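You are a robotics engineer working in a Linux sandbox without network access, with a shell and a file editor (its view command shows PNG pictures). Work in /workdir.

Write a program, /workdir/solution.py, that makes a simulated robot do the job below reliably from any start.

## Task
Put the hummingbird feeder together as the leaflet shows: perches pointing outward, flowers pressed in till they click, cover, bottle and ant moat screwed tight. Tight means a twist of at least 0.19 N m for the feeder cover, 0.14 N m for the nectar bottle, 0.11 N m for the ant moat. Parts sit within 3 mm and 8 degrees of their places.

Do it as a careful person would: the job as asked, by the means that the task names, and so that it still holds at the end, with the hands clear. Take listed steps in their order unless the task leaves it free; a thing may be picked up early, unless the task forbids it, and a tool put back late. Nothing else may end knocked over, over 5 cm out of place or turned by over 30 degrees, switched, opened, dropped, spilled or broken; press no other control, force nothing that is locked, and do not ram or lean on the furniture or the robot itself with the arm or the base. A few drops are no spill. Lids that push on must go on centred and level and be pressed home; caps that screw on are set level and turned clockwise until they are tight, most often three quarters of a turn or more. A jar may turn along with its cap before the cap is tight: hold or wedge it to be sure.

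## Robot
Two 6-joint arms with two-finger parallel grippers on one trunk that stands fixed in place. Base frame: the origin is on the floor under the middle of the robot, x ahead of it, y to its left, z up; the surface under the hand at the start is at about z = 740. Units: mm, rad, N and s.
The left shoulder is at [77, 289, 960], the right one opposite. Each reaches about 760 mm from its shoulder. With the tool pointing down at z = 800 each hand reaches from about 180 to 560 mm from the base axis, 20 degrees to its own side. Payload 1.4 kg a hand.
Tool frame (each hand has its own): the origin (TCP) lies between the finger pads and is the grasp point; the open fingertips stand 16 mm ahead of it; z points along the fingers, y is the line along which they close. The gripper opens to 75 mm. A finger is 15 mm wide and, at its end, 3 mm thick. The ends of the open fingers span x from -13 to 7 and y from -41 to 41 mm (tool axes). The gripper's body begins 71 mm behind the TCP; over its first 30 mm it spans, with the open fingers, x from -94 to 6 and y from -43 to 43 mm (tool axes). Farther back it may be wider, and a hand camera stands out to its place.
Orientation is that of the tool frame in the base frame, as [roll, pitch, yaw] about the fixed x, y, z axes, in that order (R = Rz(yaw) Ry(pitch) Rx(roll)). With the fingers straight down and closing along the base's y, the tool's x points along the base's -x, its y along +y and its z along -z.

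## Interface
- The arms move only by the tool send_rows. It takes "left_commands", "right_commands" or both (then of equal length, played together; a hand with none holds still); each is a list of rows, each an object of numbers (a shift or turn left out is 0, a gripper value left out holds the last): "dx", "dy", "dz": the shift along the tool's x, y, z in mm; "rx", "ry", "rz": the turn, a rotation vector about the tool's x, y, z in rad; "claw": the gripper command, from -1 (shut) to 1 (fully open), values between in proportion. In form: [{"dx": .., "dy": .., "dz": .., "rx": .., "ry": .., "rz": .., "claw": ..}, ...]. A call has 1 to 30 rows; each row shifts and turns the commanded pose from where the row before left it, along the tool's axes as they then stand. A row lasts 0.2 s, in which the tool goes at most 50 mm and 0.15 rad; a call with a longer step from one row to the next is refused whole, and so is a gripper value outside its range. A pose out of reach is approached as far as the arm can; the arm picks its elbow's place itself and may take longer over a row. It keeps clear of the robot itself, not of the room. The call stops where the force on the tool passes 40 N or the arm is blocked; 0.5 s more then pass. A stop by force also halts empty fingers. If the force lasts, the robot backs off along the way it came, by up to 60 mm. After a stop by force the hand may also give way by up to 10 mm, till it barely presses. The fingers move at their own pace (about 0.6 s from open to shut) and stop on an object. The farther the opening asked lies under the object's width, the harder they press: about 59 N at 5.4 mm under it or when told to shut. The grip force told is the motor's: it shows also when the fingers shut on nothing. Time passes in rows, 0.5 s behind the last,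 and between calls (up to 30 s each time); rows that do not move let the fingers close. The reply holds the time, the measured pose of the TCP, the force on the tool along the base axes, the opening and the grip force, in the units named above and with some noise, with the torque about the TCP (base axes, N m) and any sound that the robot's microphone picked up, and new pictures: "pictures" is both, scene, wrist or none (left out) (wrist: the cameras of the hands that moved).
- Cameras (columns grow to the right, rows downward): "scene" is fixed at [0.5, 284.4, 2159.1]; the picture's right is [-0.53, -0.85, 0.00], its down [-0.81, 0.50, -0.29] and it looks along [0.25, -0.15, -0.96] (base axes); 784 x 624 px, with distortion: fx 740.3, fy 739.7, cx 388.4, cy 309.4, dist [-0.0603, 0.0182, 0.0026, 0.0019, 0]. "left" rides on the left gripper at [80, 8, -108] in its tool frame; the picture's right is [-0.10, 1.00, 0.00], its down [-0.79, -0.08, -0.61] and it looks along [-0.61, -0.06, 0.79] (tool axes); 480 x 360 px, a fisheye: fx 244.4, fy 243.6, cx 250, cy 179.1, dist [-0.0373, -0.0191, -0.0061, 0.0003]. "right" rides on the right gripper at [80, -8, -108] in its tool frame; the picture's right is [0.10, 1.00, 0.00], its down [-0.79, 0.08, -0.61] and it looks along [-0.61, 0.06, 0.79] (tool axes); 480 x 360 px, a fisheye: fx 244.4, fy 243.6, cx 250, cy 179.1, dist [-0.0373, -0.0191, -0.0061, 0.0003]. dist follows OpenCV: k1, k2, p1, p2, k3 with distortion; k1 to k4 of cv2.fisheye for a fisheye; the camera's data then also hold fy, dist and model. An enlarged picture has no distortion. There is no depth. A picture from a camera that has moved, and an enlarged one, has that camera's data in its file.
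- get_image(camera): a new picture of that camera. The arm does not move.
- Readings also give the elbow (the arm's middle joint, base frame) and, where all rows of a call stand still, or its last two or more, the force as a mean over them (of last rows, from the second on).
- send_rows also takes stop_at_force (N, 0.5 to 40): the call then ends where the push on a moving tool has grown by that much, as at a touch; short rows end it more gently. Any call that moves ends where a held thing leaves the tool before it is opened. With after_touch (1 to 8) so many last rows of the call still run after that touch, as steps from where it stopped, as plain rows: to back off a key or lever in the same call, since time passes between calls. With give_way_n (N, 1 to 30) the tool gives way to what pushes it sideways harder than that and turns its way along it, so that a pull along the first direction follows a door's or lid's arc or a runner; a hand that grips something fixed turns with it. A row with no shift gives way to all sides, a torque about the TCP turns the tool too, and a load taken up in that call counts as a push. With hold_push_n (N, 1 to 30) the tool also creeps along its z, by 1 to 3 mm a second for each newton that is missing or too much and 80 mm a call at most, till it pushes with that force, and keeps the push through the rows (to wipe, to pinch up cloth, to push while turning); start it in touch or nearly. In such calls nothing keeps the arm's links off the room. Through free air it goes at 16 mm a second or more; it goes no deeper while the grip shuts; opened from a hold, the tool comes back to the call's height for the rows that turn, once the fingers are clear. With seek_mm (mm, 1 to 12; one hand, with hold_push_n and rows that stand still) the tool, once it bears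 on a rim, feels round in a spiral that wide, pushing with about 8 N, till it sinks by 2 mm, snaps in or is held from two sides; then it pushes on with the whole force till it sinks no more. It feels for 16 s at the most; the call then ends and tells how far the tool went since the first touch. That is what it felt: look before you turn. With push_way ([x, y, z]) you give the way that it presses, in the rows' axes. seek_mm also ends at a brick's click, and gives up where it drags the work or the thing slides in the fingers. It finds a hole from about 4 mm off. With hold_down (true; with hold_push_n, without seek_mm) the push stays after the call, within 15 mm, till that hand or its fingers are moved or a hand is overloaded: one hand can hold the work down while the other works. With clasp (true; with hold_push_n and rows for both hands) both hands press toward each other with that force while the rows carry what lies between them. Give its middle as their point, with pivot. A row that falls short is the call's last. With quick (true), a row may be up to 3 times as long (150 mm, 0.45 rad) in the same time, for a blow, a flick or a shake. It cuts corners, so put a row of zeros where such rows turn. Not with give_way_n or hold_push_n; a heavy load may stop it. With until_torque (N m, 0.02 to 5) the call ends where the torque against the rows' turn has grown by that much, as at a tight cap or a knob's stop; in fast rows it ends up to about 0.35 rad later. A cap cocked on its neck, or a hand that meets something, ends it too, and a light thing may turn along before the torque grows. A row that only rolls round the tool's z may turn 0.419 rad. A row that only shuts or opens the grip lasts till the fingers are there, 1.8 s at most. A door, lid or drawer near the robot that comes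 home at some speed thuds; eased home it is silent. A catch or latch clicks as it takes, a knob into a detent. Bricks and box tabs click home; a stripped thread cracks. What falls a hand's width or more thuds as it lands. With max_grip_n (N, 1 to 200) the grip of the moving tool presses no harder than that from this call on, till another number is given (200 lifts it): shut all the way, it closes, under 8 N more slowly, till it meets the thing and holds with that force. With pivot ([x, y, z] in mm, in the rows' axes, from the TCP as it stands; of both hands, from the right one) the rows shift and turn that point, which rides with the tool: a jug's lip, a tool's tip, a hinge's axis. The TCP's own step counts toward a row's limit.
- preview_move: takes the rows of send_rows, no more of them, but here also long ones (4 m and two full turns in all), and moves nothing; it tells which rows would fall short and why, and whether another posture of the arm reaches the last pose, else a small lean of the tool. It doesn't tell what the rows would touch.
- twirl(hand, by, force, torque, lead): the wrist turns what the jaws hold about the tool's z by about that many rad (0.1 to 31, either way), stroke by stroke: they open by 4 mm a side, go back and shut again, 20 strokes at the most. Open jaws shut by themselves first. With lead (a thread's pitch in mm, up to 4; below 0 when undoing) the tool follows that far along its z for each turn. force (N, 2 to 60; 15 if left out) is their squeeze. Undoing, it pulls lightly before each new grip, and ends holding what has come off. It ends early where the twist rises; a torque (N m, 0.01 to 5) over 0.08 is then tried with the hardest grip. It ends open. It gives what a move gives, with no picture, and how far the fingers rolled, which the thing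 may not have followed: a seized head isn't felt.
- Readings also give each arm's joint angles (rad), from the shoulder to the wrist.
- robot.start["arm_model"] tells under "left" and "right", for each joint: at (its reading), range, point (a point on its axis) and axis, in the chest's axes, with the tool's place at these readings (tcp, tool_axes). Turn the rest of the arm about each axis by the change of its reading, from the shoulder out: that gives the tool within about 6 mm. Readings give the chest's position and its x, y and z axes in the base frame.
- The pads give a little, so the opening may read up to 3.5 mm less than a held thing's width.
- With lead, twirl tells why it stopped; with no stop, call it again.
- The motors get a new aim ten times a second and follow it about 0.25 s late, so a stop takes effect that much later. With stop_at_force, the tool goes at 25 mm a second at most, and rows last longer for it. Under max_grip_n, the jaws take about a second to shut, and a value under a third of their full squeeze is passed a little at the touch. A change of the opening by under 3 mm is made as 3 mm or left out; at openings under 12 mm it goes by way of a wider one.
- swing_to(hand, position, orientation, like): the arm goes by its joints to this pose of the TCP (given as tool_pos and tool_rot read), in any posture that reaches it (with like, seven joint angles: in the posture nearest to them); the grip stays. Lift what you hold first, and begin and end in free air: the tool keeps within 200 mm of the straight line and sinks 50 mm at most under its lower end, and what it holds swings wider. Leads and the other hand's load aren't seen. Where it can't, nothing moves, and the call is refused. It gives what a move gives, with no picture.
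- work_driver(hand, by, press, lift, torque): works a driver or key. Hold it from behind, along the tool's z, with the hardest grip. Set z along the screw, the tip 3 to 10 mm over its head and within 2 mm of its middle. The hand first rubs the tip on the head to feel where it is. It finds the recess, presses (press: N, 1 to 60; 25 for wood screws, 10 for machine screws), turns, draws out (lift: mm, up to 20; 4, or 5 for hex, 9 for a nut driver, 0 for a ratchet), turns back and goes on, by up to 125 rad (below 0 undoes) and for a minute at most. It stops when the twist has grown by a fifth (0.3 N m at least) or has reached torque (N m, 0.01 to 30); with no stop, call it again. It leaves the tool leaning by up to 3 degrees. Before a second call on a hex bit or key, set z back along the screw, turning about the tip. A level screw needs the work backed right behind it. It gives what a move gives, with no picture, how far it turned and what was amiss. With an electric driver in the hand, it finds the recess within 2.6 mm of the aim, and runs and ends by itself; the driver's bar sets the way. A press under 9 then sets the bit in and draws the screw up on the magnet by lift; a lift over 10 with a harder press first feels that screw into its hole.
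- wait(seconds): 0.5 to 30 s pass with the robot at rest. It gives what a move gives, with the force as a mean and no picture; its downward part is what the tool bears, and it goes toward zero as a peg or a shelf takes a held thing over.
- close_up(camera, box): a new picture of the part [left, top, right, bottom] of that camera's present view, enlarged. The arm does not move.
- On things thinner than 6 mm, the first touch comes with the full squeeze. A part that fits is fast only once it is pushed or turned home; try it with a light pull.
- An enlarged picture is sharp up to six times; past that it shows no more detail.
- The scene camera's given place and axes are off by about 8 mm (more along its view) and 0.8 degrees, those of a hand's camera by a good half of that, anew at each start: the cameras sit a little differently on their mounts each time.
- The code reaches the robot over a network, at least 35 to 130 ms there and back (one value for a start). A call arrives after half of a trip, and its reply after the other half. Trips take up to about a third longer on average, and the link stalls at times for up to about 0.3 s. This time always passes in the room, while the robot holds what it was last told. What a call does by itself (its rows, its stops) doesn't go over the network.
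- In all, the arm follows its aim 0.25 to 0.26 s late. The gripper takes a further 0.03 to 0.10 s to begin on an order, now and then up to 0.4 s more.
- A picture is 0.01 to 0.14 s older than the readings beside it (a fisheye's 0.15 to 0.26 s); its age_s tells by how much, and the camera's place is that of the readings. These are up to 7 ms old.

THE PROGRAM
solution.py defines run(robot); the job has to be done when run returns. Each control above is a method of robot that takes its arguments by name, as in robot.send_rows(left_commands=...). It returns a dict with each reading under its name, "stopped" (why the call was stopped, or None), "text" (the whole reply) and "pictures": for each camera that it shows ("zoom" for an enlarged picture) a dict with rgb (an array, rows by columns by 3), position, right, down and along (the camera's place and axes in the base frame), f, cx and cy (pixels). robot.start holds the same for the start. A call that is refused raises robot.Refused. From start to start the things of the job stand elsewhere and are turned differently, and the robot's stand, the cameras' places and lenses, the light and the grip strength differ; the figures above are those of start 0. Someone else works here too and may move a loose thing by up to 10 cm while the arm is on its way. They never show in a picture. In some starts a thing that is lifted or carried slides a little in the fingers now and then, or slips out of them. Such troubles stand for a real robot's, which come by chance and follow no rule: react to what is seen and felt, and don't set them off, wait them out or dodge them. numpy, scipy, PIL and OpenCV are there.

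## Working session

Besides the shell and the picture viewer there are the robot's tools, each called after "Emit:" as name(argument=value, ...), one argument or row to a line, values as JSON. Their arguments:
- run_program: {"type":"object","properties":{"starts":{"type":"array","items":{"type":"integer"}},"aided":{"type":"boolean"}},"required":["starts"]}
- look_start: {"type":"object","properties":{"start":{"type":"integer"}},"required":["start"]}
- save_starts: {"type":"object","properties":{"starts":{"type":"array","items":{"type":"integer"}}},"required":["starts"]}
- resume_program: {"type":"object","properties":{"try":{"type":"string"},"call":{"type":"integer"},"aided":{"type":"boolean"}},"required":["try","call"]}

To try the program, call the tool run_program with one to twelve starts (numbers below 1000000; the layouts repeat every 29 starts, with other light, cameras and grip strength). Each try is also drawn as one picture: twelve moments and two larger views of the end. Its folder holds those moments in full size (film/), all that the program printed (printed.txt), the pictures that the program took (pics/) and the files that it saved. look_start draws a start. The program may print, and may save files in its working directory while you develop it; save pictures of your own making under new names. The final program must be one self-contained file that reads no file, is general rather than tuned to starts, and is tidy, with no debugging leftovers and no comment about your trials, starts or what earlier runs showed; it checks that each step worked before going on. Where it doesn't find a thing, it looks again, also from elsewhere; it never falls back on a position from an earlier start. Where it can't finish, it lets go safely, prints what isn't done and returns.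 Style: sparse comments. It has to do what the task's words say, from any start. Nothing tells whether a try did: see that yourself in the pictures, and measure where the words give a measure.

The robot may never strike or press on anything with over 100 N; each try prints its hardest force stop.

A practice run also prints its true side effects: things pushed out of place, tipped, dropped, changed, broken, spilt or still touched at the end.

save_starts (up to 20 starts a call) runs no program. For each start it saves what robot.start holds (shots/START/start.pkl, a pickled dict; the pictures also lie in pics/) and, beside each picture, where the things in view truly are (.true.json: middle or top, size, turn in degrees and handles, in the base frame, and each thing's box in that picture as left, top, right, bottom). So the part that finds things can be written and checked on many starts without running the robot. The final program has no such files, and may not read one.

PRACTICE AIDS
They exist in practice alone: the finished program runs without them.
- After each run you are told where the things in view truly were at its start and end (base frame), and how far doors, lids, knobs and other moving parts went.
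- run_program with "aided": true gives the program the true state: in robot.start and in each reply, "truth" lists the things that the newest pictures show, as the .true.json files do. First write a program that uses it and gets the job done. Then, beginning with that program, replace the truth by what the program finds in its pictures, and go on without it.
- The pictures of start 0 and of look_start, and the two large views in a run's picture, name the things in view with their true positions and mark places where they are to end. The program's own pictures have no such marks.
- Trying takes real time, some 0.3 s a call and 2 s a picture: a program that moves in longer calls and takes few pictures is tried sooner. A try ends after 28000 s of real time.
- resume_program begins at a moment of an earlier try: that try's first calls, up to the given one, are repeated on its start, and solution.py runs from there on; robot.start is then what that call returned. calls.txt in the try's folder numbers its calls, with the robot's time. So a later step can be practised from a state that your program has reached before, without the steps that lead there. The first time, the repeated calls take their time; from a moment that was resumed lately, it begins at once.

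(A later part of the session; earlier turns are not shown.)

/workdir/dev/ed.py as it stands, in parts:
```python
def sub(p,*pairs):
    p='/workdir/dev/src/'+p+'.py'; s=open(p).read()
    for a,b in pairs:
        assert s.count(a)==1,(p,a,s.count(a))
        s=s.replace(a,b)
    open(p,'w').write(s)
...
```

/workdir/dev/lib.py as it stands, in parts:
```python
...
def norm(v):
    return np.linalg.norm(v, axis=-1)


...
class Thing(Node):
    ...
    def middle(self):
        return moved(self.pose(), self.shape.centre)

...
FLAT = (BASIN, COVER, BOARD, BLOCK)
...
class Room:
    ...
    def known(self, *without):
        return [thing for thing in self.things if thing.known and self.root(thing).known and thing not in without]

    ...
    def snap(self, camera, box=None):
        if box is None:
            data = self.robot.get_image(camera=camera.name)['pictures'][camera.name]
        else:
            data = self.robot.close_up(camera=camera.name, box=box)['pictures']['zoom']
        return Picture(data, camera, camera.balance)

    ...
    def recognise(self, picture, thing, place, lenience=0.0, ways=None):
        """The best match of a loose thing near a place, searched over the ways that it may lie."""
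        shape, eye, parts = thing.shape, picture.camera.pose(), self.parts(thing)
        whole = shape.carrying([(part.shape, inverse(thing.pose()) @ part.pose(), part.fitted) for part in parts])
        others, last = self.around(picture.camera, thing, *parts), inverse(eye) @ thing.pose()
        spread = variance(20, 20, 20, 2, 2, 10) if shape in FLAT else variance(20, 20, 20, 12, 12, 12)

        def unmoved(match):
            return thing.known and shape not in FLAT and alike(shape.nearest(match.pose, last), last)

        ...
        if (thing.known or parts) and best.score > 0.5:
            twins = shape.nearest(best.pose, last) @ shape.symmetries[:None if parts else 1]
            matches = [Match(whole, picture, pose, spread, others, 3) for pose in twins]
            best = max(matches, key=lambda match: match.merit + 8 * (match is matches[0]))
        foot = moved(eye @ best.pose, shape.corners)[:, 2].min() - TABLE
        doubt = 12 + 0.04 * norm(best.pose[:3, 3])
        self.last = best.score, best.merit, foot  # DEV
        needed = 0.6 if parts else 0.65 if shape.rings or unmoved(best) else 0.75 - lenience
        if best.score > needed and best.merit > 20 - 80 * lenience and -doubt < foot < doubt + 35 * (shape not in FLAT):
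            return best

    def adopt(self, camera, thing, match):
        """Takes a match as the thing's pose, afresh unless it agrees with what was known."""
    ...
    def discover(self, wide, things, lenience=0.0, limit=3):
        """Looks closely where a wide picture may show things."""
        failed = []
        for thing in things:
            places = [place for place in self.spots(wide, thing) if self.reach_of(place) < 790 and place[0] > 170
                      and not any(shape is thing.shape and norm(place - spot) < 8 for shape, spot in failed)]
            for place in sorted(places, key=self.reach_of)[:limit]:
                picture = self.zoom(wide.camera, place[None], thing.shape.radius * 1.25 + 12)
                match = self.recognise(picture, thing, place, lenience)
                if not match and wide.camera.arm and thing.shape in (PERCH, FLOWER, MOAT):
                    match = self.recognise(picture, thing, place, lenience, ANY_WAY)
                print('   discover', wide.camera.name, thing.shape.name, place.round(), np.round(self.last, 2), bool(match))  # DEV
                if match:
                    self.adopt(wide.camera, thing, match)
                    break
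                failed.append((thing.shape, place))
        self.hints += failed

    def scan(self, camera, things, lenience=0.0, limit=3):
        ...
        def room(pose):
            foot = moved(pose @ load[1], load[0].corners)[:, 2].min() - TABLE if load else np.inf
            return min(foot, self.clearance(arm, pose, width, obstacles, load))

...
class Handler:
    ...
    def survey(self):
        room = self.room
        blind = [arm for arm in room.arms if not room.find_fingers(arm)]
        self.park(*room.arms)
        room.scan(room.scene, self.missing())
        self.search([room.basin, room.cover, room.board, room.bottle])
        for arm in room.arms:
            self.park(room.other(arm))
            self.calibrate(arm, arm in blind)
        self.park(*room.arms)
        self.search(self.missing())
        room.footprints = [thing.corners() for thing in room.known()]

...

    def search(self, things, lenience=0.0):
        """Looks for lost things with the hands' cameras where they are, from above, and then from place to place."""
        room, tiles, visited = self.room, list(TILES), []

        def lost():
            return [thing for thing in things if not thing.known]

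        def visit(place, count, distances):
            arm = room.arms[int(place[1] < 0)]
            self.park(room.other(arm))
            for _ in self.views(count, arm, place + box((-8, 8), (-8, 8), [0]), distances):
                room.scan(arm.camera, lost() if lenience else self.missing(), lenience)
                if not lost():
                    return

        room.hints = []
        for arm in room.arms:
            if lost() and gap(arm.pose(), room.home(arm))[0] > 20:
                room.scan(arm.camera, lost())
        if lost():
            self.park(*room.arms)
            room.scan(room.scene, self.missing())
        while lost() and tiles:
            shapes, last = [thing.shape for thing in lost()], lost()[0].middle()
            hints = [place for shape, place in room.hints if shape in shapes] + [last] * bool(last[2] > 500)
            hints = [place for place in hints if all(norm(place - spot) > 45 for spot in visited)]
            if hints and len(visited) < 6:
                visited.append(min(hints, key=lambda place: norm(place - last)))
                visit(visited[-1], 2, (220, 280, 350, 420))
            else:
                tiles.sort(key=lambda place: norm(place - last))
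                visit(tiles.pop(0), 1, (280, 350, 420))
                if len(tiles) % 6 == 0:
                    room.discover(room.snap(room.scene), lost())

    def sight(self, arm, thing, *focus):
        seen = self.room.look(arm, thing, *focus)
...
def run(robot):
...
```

Emit:
run_program(
  starts=[206,1014,1018,1088,1032,1016],
  aided=true,
)

```text
start 206: the program ran to its end; ended at 383 s after 197 calls; force stops 0; side effects: none; picture: runs/056_start206/film.png
truly, at the start (base frame, mm): feeder basin middle [545.0, 0.0, 754.0], turned -90.0 degrees; perch middle [366.0, 279.0, 746.0], turned -19.0 degrees; perch middle [640.0, 473.0, 746.0], turned 113.0 degrees; perch middle [343.0, 202.0, 746.0], turned 143.0 degrees; perch middle [614.0, 144.0, 746.0], turned 140.0 degrees; perch middle [649.0, 220.0, 746.0], turned 55.0 degrees; feeder cover middle [401.0, -197.0, 756.0], turned -78.0 degrees; feeding flower middle [372.0, 381.0, 750.0], turned -173.0 degrees; feeding flower middle [415.0, 465.0, 750.0], turned 140.0 degrees; feeding flower middle [404.0, -51.0, 750.0], turned 143.0 degrees; feeding flower middle [425.0, 407.0, 752.0], turned 114.0 degrees; feeding flower middle [580.0, 240.0, 750.0], turned 75.0 degrees; nectar bottle middle [566.0, -159.0, 768.0], turned -80.0 degrees; ant moat middle [436.0, -380.0, 762.0], turned -127.0 degrees; bottle block middle [615.0, -256.0, 755.0], turned -92.0 degrees; drying board middle [500.0, 290.0, 750.0], turned -90.0 degrees
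truly, at the end (base frame, mm): feeder basin middle [545.0, 0.0, 754.0], turned -90.0 degrees; perch middle [366.0, 279.0, 746.0], turned -19.0 degrees; perch middle [640.0, 473.0, 746.0], turned 113.0 degrees; perch middle [343.0, 202.0, 746.0], turned 143.0 degrees; perch middle [614.0, 144.0, 746.0], turned 140.0 degrees; perch middle [649.0, 220.0, 746.0], turned 55.0 degrees; feeder cover middle [401.0, -197.0, 756.0], turned -78.0 degrees; feeding flower middle [372.0, 381.0, 750.0], turned -173.0 degrees; feeding flower middle [415.0, 465.0, 750.0], turned 140.0 degrees; feeding flower middle [404.0, -51.0, 750.0], turned 143.0 degrees; feeding flower middle [425.0, 407.0, 752.0], turned 114.0 degrees; feeding flower middle [580.0, 240.0, 750.0], turned 75.0 degrees; nectar bottle middle [566.0, -159.0, 768.0], turned -80.0 degrees; ant moat middle [436.0, -380.0, 762.0], turned -127.0 degrees; drying board middle [500.0, 290.0, 750.0], turned -90.0 degrees; leaflet middle [818.0, 27.0, 873.0], turned -82.0 degrees
cpu 114 calls 197 ba 12 co 4 bo 5 bl 5 bo 6 mo 6 pe 3 pe 5 pe 7 pe 7 pe 7 fl 2 fl 7 fl 6 fl 5 fl 5

start 1014: the program ran to its end; ended at 260 s after 231 calls; force stops 0; side effects: none; picture: runs/056_start1014/film.png
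truly, at the start (base frame, mm): feeder basin middle [499.0, -63.0, 754.0], turned -85.0 degrees; perch middle [621.0, 128.0, 746.0], turned 21.0 degrees; perch middle [300.0, 369.0, 746.0], turned -178.0 degrees; perch middle [429.0, 377.0, 746.0], turned -114.0 degrees; perch middle [339.0, -17.0, 746.0], turned -150.0 degrees; perch middle [326.0, 54.0, 746.0], turned -144.0 degrees; feeder cover middle [420.0, -322.0, 756.0], turned 92.0 degrees; feeding flower middle [352.0, 240.0, 750.0], turned -121.0 degrees; feeding flower middle [499.0, 352.0, 750.0], turned 68.0 degrees; feeding flower middle [532.0, 67.0, 750.0], turned -60.0 degrees; feeding flower middle [630.0, -36.0, 750.0], turned -11.0 degrees; feeding flower middle [305.0, 139.0, 750.0], turned -29.0 degrees; nectar bottle middle [727.0, -461.0, 768.0], turned -62.0 degrees; ant moat middle [579.0, -448.0, 762.0], turned -9.0 degrees; drying board middle [450.0, 190.0, 750.0], turned -90.0 degrees; bottle block middle [619.0, -323.0, 755.0], turned -97.0 degrees
truly, at the end (base frame, mm): feeder basin middle [499.0, -63.0, 754.0], turned -85.0 degrees; perch middle [621.0, 128.0, 746.0], turned 21.0 degrees; perch middle [300.0, 369.0, 746.0], turned -178.0 degrees; perch middle [429.0, 377.0, 746.0], turned -114.0 degrees; perch middle [339.0, -17.0, 746.0], turned -150.0 degrees; perch middle [326.0, 54.0, 746.0], turned -144.0 degrees; feeder cover middle [420.0, -322.0, 756.0], turned 92.0 degrees; feeding flower middle [352.0, 240.0, 750.0], turned -121.0 degrees; feeding flower middle [499.0, 352.0, 750.0], turned 68.0 degrees; feeding flower middle [532.0, 67.0, 750.0], turned -60.0 degrees; feeding flower middle [630.0, -36.0, 750.0], turned -11.0 degrees; feeding flower middle [305.0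, 139.0, 750.0], turned -29.0 degrees; nectar bottle middle [727.0, -461.0, 768.0], turned -62.0 degrees; ant moat middle [579.0, -448.0, 762.0], turned -9.0 degrees; drying board middle [450.0, 190.0, 750.0], turned -90.0 degrees; bottle block middle [619.0, -323.0, 755.0], turned -97.0 degrees
cpu 76 calls 231 ba 5 co 8 bo 9 bl 9 bo 6 mo 10 pe 8 pe 9 pe 9 pe 10 pe 10 fl 8 fl 8 fl 9 fl 9 fl 9

start 1018: the program ran to its end; ended at 110 s after 81 calls; force stops 0; side effects: none; picture: runs/056_start1018/film.png
truly, at the start (base frame, mm): feeder basin middle [545.0, 0.0, 754.0], turned -90.0 degrees; perch middle [366.0, 279.0, 746.0], turned -19.0 degrees; perch middle [640.0, 473.0, 746.0], turned 113.0 degrees; perch middle [343.0, 202.0, 746.0], turned 143.0 degrees; perch middle [614.0, 144.0, 746.0], turned 140.0 degrees; perch middle [649.0, 220.0, 746.0], turned 55.0 degrees; feeder cover middle [401.0, -197.0, 756.0], turned -78.0 degrees; feeding flower middle [372.0, 381.0, 750.0], turned -173.0 degrees; feeding flower middle [415.0, 465.0, 750.0], turned 140.0 degrees; feeding flower middle [404.0, -51.0, 750.0], turned 143.0 degrees; feeding flower middle [425.0, 407.0, 752.0], turned 114.0 degrees; feeding flower middle [580.0, 240.0, 750.0], turned 75.0 degrees; nectar bottle middle [566.0, -159.0, 768.0], turned -80.0 degrees; ant moat middle [436.0, -380.0, 762.0], turned -127.0 degrees; bottle block middle [615.0, -256.0, 755.0], turned -92.0 degrees; drying board middle [500.0, 290.0, 750.0], turned -90.0 degrees
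truly, at the end (base frame, mm): feeder basin middle [545.0, 0.0, 754.0], turned -90.0 degrees; perch middle [366.0, 279.0, 746.0], turned -19.0 degrees; perch middle [640.0, 473.0, 746.0], turned 113.0 degrees; perch middle [343.0, 202.0, 746.0], turned 143.0 degrees; perch middle [614.0, 144.0, 746.0], turned 140.0 degrees; perch middle [649.0, 220.0, 746.0], turned 55.0 degrees; feeder cover middle [401.0, -197.0, 756.0], turned -78.0 degrees; feeding flower middle [372.0, 381.0, 750.0], turned -173.0 degrees; feeding flower middle [415.0, 465.0, 750.0], turned 140.0 degrees; feeding flower middle [404.0, -51.0, 750.0], turned 143.0 degrees; feeding flower middle [425.0, 407.0, 752.0], turned 114.0 degrees; feeding flower middle [580.0, 240.0, 750.0], turned 75.0 degrees; nectar bottle middle [566.0, -159.0, 768.0], turned -80.0 degrees; ant moat middle [436.0, -380.0, 762.0], turned -127.0 degrees; drying board middle [500.0, 290.0, 750.0], turned -90.0 degrees
cpu 31 calls 81 ba 12 co 5 bo 1 bl 6 bo 7 mo 6 pe 5 pe 2 pe 2 pe 2 pe 3 fl 3 fl 2 fl 4 fl 1 fl 3

start 1088: the program ran to its end; ended at 131 s after 88 calls; force stops 0; side effects: none; picture: runs/056_start1088/film.png
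truly, at the start (base frame, mm): feeder basin middle [545.0, 1.0, 754.0], turned -92.0 degrees; perch middle [643.0, 131.0, 746.0], turned -38.0 degrees; perch middle [361.0, 114.0, 746.0], turned 165.0 degrees; perch middle [370.0, 37.0, 746.0], turned 86.0 degrees; perch middle [353.0, 202.0, 746.0], turned 85.0 degrees; perch middle [656.0, 244.0, 746.0], turned 38.0 degrees; feeder cover middle [443.0, -307.0, 756.0], turned -4.0 degrees; feeding flower middle [595.0, 320.0, 750.0], turned -85.0 degrees; feeding flower middle [521.0, 506.0, 751.0], turned -90.0 degrees; feeding flower middle [374.0, 322.0, 750.0], turned 6.0 degrees; feeding flower middle [356.0, 261.0, 750.0], turned -38.0 degrees; feeding flower middle [383.0, -33.0, 750.0], turned -98.0 degrees; nectar bottle middle [581.0, -384.0, 768.0], turned 162.0 degrees; ant moat middle [497.0, -184.0, 762.0], turned -15.0 degrees; drying board middle [489.0, 310.0, 750.0], turned -88.0 degrees; bottle block middle [600.0, -250.0, 755.0], turned -90.0 degrees
truly, at the end (base frame, mm): feeder basin middle [545.0, 1.0, 754.0], turned -92.0 degrees; perch middle [643.0, 131.0, 746.0], turned -38.0 degrees; perch middle [361.0, 114.0, 746.0], turned 165.0 degrees; perch middle [370.0, 37.0, 746.0], turned 86.0 degrees; perch middle [353.0, 202.0, 746.0], turned 85.0 degrees; perch middle [656.0, 244.0, 746.0], turned 38.0 degrees; feeder cover middle [443.0, -307.0, 756.0], turned -4.0 degrees; feeding flower middle [595.0, 320.0, 750.0], turned -85.0 degrees; feeding flower middle [521.0, 506.0, 751.0], turned -90.0 degrees; feeding flower middle [374.0, 322.0, 750.0], turned 6.0 degrees; feeding flower middle [356.0, 261.0, 750.0], turned -38.0 degrees; feeding flower middle [383.0, -33.0, 750.0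], turned -98.0 degrees; nectar bottle middle [581.0, -384.0, 768.0], turned 162.0 degrees; ant moat middle [497.0, -184.0, 762.0], turned -15.0 degrees; drying board middle [489.0, 310.0, 750.0], turned -88.0 degrees
cpu 28 calls 88 ba 5 co 8 bo 9 bl 10 bo 12 mo 9 pe 8 pe 9 pe 10 pe 9 pe 9 fl 8 fl 9 fl 9 fl 11 fl 9

start 1032: the program ran to its end; ended at 140 s after 96 calls; force stops 0; side effects: none; picture: runs/056_start1032/film.png
truly, at the start (base frame, mm): feeder basin middle [545.0, 100.0, 754.0], turned -90.0 degrees; perch middle [636.0, 247.0, 746.0], turned -138.0 degrees; perch middle [331.0, 201.0, 746.0], turned -159.0 degrees; perch middle [661.0, 382.0, 746.0], turned -163.0 degrees; perch middle [382.0, 568.0, 746.0], turned 106.0 degrees; perch middle [412.0, 132.0, 746.0], turned 44.0 degrees; feeder cover middle [440.0, -186.0, 756.0], turned -75.0 degrees; feeding flower middle [531.0, 478.0, 752.0], turned -84.0 degrees; feeding flower middle [390.0, 274.0, 750.0], turned -117.0 degrees; feeding flower middle [448.0, 227.0, 750.0], turned -99.0 degrees; feeding flower middle [561.0, 568.0, 750.0], turned 25.0 degrees; feeding flower middle [663.0, 144.0, 750.0], turned 112.0 degrees; nectar bottle middle [426.0, -326.0, 768.0], turned -78.0 degrees; ant moat middle [393.0, 31.0, 762.0], turned -23.0 degrees; drying board middle [463.0, 381.0, 750.0], turned -86.0 degrees; bottle block middle [600.0, -150.0, 755.0], turned -90.0 degrees
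truly, at the end (base frame, mm): feeder basin middle [545.0, 100.0, 754.0], turned -90.0 degrees; perch middle [636.0, 247.0, 746.0], turned -138.0 degrees; perch middle [331.0, 201.0, 746.0], turned -159.0 degrees; perch middle [661.0, 382.0, 746.0], turned -163.0 degrees; perch middle [382.0, 568.0, 746.0], turned 106.0 degrees; perch middle [412.0, 132.0, 746.0], turned 44.0 degrees; feeder cover middle [440.0, -186.0, 756.0], turned -75.0 degrees; feeding flower middle [531.0, 478.0, 752.0], turned -84.0 degrees; feeding flower middle [390.0, 274.0, 750.0], turned -117.0 degrees; feeding flower middle [448.0, 227.0, 750.0], turned -99.0 degrees; feeding flower middle [561.0, 568.0, 750.0], turned 25.0 degrees; feeding flower middle [663.0, 144.0, 750.0], turned 112.0 degrees; nectar bottle middle [426.0, -326.0, 768.0], turned -78.0 degrees; ant moat middle [393.0, 31.0, 762.0], turned -23.0 degrees; drying board middle [463.0, 381.0, 750.0], turned -86.0 degrees
cpu 37 calls 96 ba 10 co 6 bo 7 bl 9 bo 7 mo 5 pe 6 pe 7 pe 15 pe 2 pe 8 fl 9 fl 6 fl 6 fl 10 fl 6

start 1016: the program ran to its end; ended at 144 s after 102 calls; force stops 0; side effects: none; picture: runs/056_start1016/film.png
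truly, at the start (base frame, mm): feeder basin middle [540.0, -44.0, 754.0], turned -79.0 degrees; perch middle [387.0, 34.0, 746.0], turned -84.0 degrees; perch middle [340.0, 139.0, 746.0], turned -39.0 degrees; perch middle [581.0, 466.0, 746.0], turned 72.0 degrees; perch middle [328.0, -68.0, 746.0], turned 144.0 degrees; perch middle [621.0, 138.0, 746.0], turned 39.0 degrees; feeder cover middle [390.0, -247.0, 756.0], turned -70.0 degrees; feeding flower middle [368.0, 414.0, 750.0], turned -27.0 degrees; feeding flower middle [410.0, 189.0, 762.0], turned -44.0 degrees; feeding flower middle [408.0, -86.0, 750.0], turned -88.0 degrees; feeding flower middle [340.0, 260.0, 750.0], turned -147.0 degrees; feeding flower middle [522.0, -178.0, 750.0], turned 88.0 degrees; nectar bottle middle [694.0, -297.0, 768.0], turned 33.0 degrees; ant moat middle [502.0, -474.0, 762.0], turned -124.0 degrees; drying board middle [450.0, 240.0, 750.0], turned -90.0 degrees
truly, at the end (base frame, mm): feeder basin middle [540.0, -44.0, 754.0], turned -79.0 degrees; perch middle [387.0, 34.0, 746.0], turned -84.0 degrees; perch middle [340.0, 139.0, 746.0], turned -39.0 degrees; perch middle [581.0, 466.0, 746.0], turned 72.0 degrees; perch middle [328.0, -68.0, 746.0], turned 144.0 degrees; perch middle [621.0, 138.0, 746.0], turned 39.0 degrees; feeder cover middle [390.0, -247.0, 756.0], turned -70.0 degrees; feeding flower middle [368.0, 414.0, 750.0], turned -27.0 degrees; feeding flower middle [410.0, 189.0, 762.0], turned -44.0 degrees; feeding flower middle [408.0, -86.0, 750.0], turned -88.0 degrees; feeding flower middle [340.0, 260.0, 750.0], turned -147.0 degrees; feeding flower middle [522.0, -178.0, 750.0], turned 88.0 degrees; nectar bottle middle [694.0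, -297.0, 768.0], turned 33.0 degrees; ant moat middle [502.0, -474.0, 762.0], turned -124.0 degrees; drying board middle [450.0, 240.0, 750.0], turned -90.0 degrees; bottle block middle [599.0, -362.0, 755.0], turned -83.0 degrees
cpu 23 calls 102 ba 3 co 8 bo 5 bo 11 mo 10 pe 7 pe 7 pe 8 pe 6 pe 8 fl 7 fl 9 fl 4 fl 6 fl 17
```

```bash
cd /workdir/dev; for s in 206 1014; do echo == $s; ./lg 056_start$s 110 | awk '{k=$1" "$2" "$3" "$NF; if(k==last){c++} else {if(c>0) print "   (+" c " more)"; print; c=0}; last=k}' | head -75; done
```

```text
== 206
fingers left 0.99 40.54461980899707 [-0.23 -1. 7.14 -0.21 -0.11 0.07]
fingers right 0.99 40.83675652361985 [-0.08 1.97 -0.76 0.01 -0.09 -0.02]
 discover right basin [ 369. -209. 757.] [ 0.29 -94.22 -28.82] False
 discover right basin [510. -30. 757.] [ 0.99 78.45 -20.76] True
 discover right cover [ 395. -206. 759.] [ 0.98 196.49 1.18] True
 discover right board [241. 126. 754.] [ 0.32 -17.15 67.36] False
   (+1 more)
 discover right block [531. 184. 759.] [ 0.47 -8.75 7.52] False
 discover right block [ 608. -280. 759.] [ 0.87 87.64 -4.21] True
 discover right bottle [625. 114. 772.] [ 0.17 -2.44 -0.31] False
 discover right moat [ 415. -389. 772.] [ 0.98 69.61 -3.5 ] True
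 discover right perch [658. 118. 745.] [1. 9.45 3.21] False
   (+1 more)
 discover right flower [419. -64. 746.] [ 1. 68.4 0.72] True
 discover right flower [621. 218. 746.] [ 0. -inf 52.28] False
 discover right bottle [ 594. -196. 772.] [ 0.86 45.87 -6.3 ] True
 discover left board [467. 239. 754.] [ 0.52 -5.45 -32.38] False
 discover left perch [ 203. -288. 745.] [ 0.3 -36.08 26.81] False
 discover left perch [332. 199. 745.] [ 0.95 76.71 -5.03] True
   (+3 more)
 discover left flower [355. 374. 746.] [ 0.99 46.03 -5.5 ] True
   (+1 more)
 discover left flower [398. -44. 746.] [ 0. -inf 15.97] False
   (+1 more)
 discover left board [467. 230. 754.] [ 0.86 57.32 -7.09] True
 discover left perch [196. -80. 745.] [ 0.29 -37.78 37.39] False
 look 63 left board True [11.39 0. 0.93 60.42] [493.5 294.3 750. ] 0.0
 discover left perch [648. 468. 745.] [ 1. 16.65 6.74] False
 discover left flower [408. 472. 746.] [ 1. 57.6 4.19] True
   (+1 more)
 look 69 left basin True [ 9.63 0. 0.99 162.63] [551. 4.4 753.3] 0.0
 look 72 left basin True [ 9.2 0. 0.98 140.41] [551.5 2.1 753.3] 0.0
 look 76 left board True [ 2.86 0. 0.96 61.86] [496.3 292.4 750. ] 0.0
 look 79 left basin True [ 8.12 0. 0.99 130.09] [553.3 3.6 753.3] 0.0
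 look 83 right cover True [ 1.44 0. 0.98 165.14] [ 400.3 -197.8 754.7] 0.0
 look 88 right basin True [ 8.85 0. 0.97 132.84] [554.7 4.7 753.3] 0.0
 look 91 right basin True [ 3.86 0. 0.98 131.92] [555. 5.4 753.3] 0.0
 look 94 right cover True [ 4.71 0. 0.98 173.56] [ 404.2 -196. 754.7] 0.0
 look 97 right basin True [ 2.38 0. 0.99 135.19] [555.1 5.5 753.3] 0.0
 discover left perch [ 204. -332. 745.] [0.57 0.8 1.44] False
 discover right perch [ 277. -614. 745.] [ 0.17 -57.35 56.33] False
   (+24 more)
 discover left perch [642. 479. 745.] [ 0.91 14.03 -2.07] False
 discover right perch [ 628. -720. 745.] [ 0.37 -25.27 15.73] False
   (+3 more)
 discover left perch [641. 480. 745.] [ 0.98 88.74 0.04] True
CHECKPOINT 197 None
== 1014
fingers left 0.91 33.15067025073963 [-2.8 -2.81 1.1 -0.15 -0.03 0.07]
fingers right 0.85 27.285688568238776 [ 4.55 -1.4 0.08 -0.13 -0.02 0.11]
 discover right basin [ 411. -296. 757.] [ 0.32 -73.53 -20.86] False
 discover right basin [480. -35. 757.] [ 0.99 87.72 0.39] True
 discover right cover [ 414. -308. 759.] [ 0.99 132.6 -2.31] True
 discover right board [198. 95. 754.] [ 0.56 1.74 -133.43] False
   (+2 more)
 discover right block [439. 97. 759.] [ 0.38 -33.84 37.58] False
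 discover right block [ 610. -308. 759.] [ 0.99 123.33 -2.97] True
 discover right moat [ 584. -429. 772.] [ 0.98 56.54 -0.75] True
 discover right perch [287. 375. 745.] [ 0.98 46.86 -2.97] True
   (+2 more)
 discover right perch [604. 137. 745.] [0. -inf 7.26] False
 discover right flower [292. 137. 746.] [ 1. 50.85 -0.81] True
   (+1 more)
 discover left board [427. 172. 754.] [ 0.82 51.51 -5.02] True
 discover left bottle [ 225. -161. 772.] [ 0.19 -6.29 -36.44] False
   (+1 more)
 discover left perch [609. 123. 745.] [ 0.98 52.33 -0.54] True
 discover left flower [345. 243. 746.] [ 1. 52.49 -1.84] True
   (+2 more)
 discover left bottle [616. -70. 772.] [ 0.12 -32.1 20.82] False
   (+8 more)
 discover left perch [ 206. -410. 745.] [ 0.54 -0.44 0.93] False
 discover left perch [311. 380. 745.] [ 0.97 27.38 1.36] True
 discover right bottle [ 775. -438. 772.] [ 0.69 18.89 -3.86] False
   (+6 more)
 discover left bottle [226. 360. 772.] [ 0.15 -68.62 -3.2 ] False
   (+29 more)
 discover right bottle [ 235. -466. 772.] [ 0.04 -84.25 14.92] False
   (+2 more)
 discover left bottle [ 314. -342. 772.] [ 0.43 -2.08 27.78] False
   (+6 more)
 discover right bottle [702. 24. 772.] [ 0.04 -9.98 -34.66] False
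   (+1 more)
 discover right bottle [ 764. -469. 772.] [ 0.7 28.04 1.04] True
 look 206 left board True [ 2.28 0. 0.83 39.92] [444.1 191.1 750. ] 0.0
 look 209 left basin True [ 5.69 0. 0.97 134.73] [503.8 -56.3 753.3] 0.0
 look 211 left basin True [ 1.31 0. 1. 157. ] [503.8 -56.6 753.3] 0.0
 look 213 left board None [ 0.71 21.97 -0.8 ] [442.8 192.1 750. ] 0.0
 look 215 left basin True [ 4.13 0. 1. 135.65] [503.8 -57.1 753.3] 0.0
 look 218 right cover True [ 7.16 0. 0.99 170.44] [ 411.1 -323.9 754.6] 0.0
 look 222 right basin True [ 13.6 0. 0.98 162.53] [500.3 -58.8 753.3] 0.0
 look 225 right basin True [ 5.02 0. 0.99 163.84] [501.3 -58. 753.3] 0.0
 look 228 right cover True [ 9.09 0. 0.99 172.92] [ 411.9 -322.5 754.7] 0.0
 look 230 right basin True [ 8.4 0. 0.99 149.54] [499.9 -58.4 753.2] 0.0
CHECKPOINT 231 None
```

```bash
cd /workdir/dev; python - <<'E'
from ed import *
sub('f_room',
('''"""The best match of a loose thing near a place, searched over the ways that it may lie."""''',
 '''"""The best match of a loose thing near a place, over the ways that it may lie; a poor one leaves a hint."""'''),
("""35 * (shape not in FLAT):
            return best
""","""35 * (shape not in FLAT):
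            return best
        self.hints.append((shape, place, best.score))
"""),
("""        self.hints += failed
""",""))
sub('h_job',
("""        room.hints = []
        for arm in room.arms:""","""        for arm in room.arms:"""),
("""            shapes, last = [thing.shape for thing in lost()], lost()[0].middle()
            hints = [place for shape, place in room.hints if shape in shapes] + [last] * bool(last[2] > 500)
            hints = [place for place in hints if all(norm(place - spot) > 45 for spot in visited)]
            if hints and len(visited) < 6:
                visited.append(min(hints, key=lambda place: norm(place - last)))
""","""            hints = [place for place in self.leads(lost()) if all(norm(place - spot) > 45 for spot in visited)]
            if hints and len(visited) < 6:
                visited.append(hints[0])
"""),
("""                tiles.sort(key=lambda place: norm(place - last))
""","""                tiles.sort(key=lambda place: norm(place - lost()[0].middle()))
"""),
("""                    room.discover(room.snap(room.scene), lost())
""","""                    room.discover(room.snap(room.scene), lost())
        room.hints = []
"""),
("""    def search(self, things, lenience=0.0):
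""",'''    def leads(self, lost):
        """Places where lost things may be, the likeliest first."""
        shapes, last = [thing.shape for thing in lost], lost[0].middle()
        twins = [thing.middle() for thing in self.room.known() if thing.shape in shapes]
        hints = [(place, score) for shape, place, score in self.room.hints
                 if shape in shapes and all(norm(place - twin) > 30 for twin in twins)]
        hints += [(last, 0)] * bool(last[2] > 500)
        hints.sort(key=lambda hint: norm(hint[0] - last) - 2000 * max(hint[1] - 0.55, 0))
        return [place for place, _ in hints]

    def search(self, things, lenience=0.0):
'''))
E
python build.py stub; python -m py_compile lib.py; awk 'length>120{print FILENAME": "FNR": "length": "$0}' final.py; cat > cur.py <<'E'
from exp import *
import lib
def main(robot): lib.run(robot)
E
```

```text
(no output)
```

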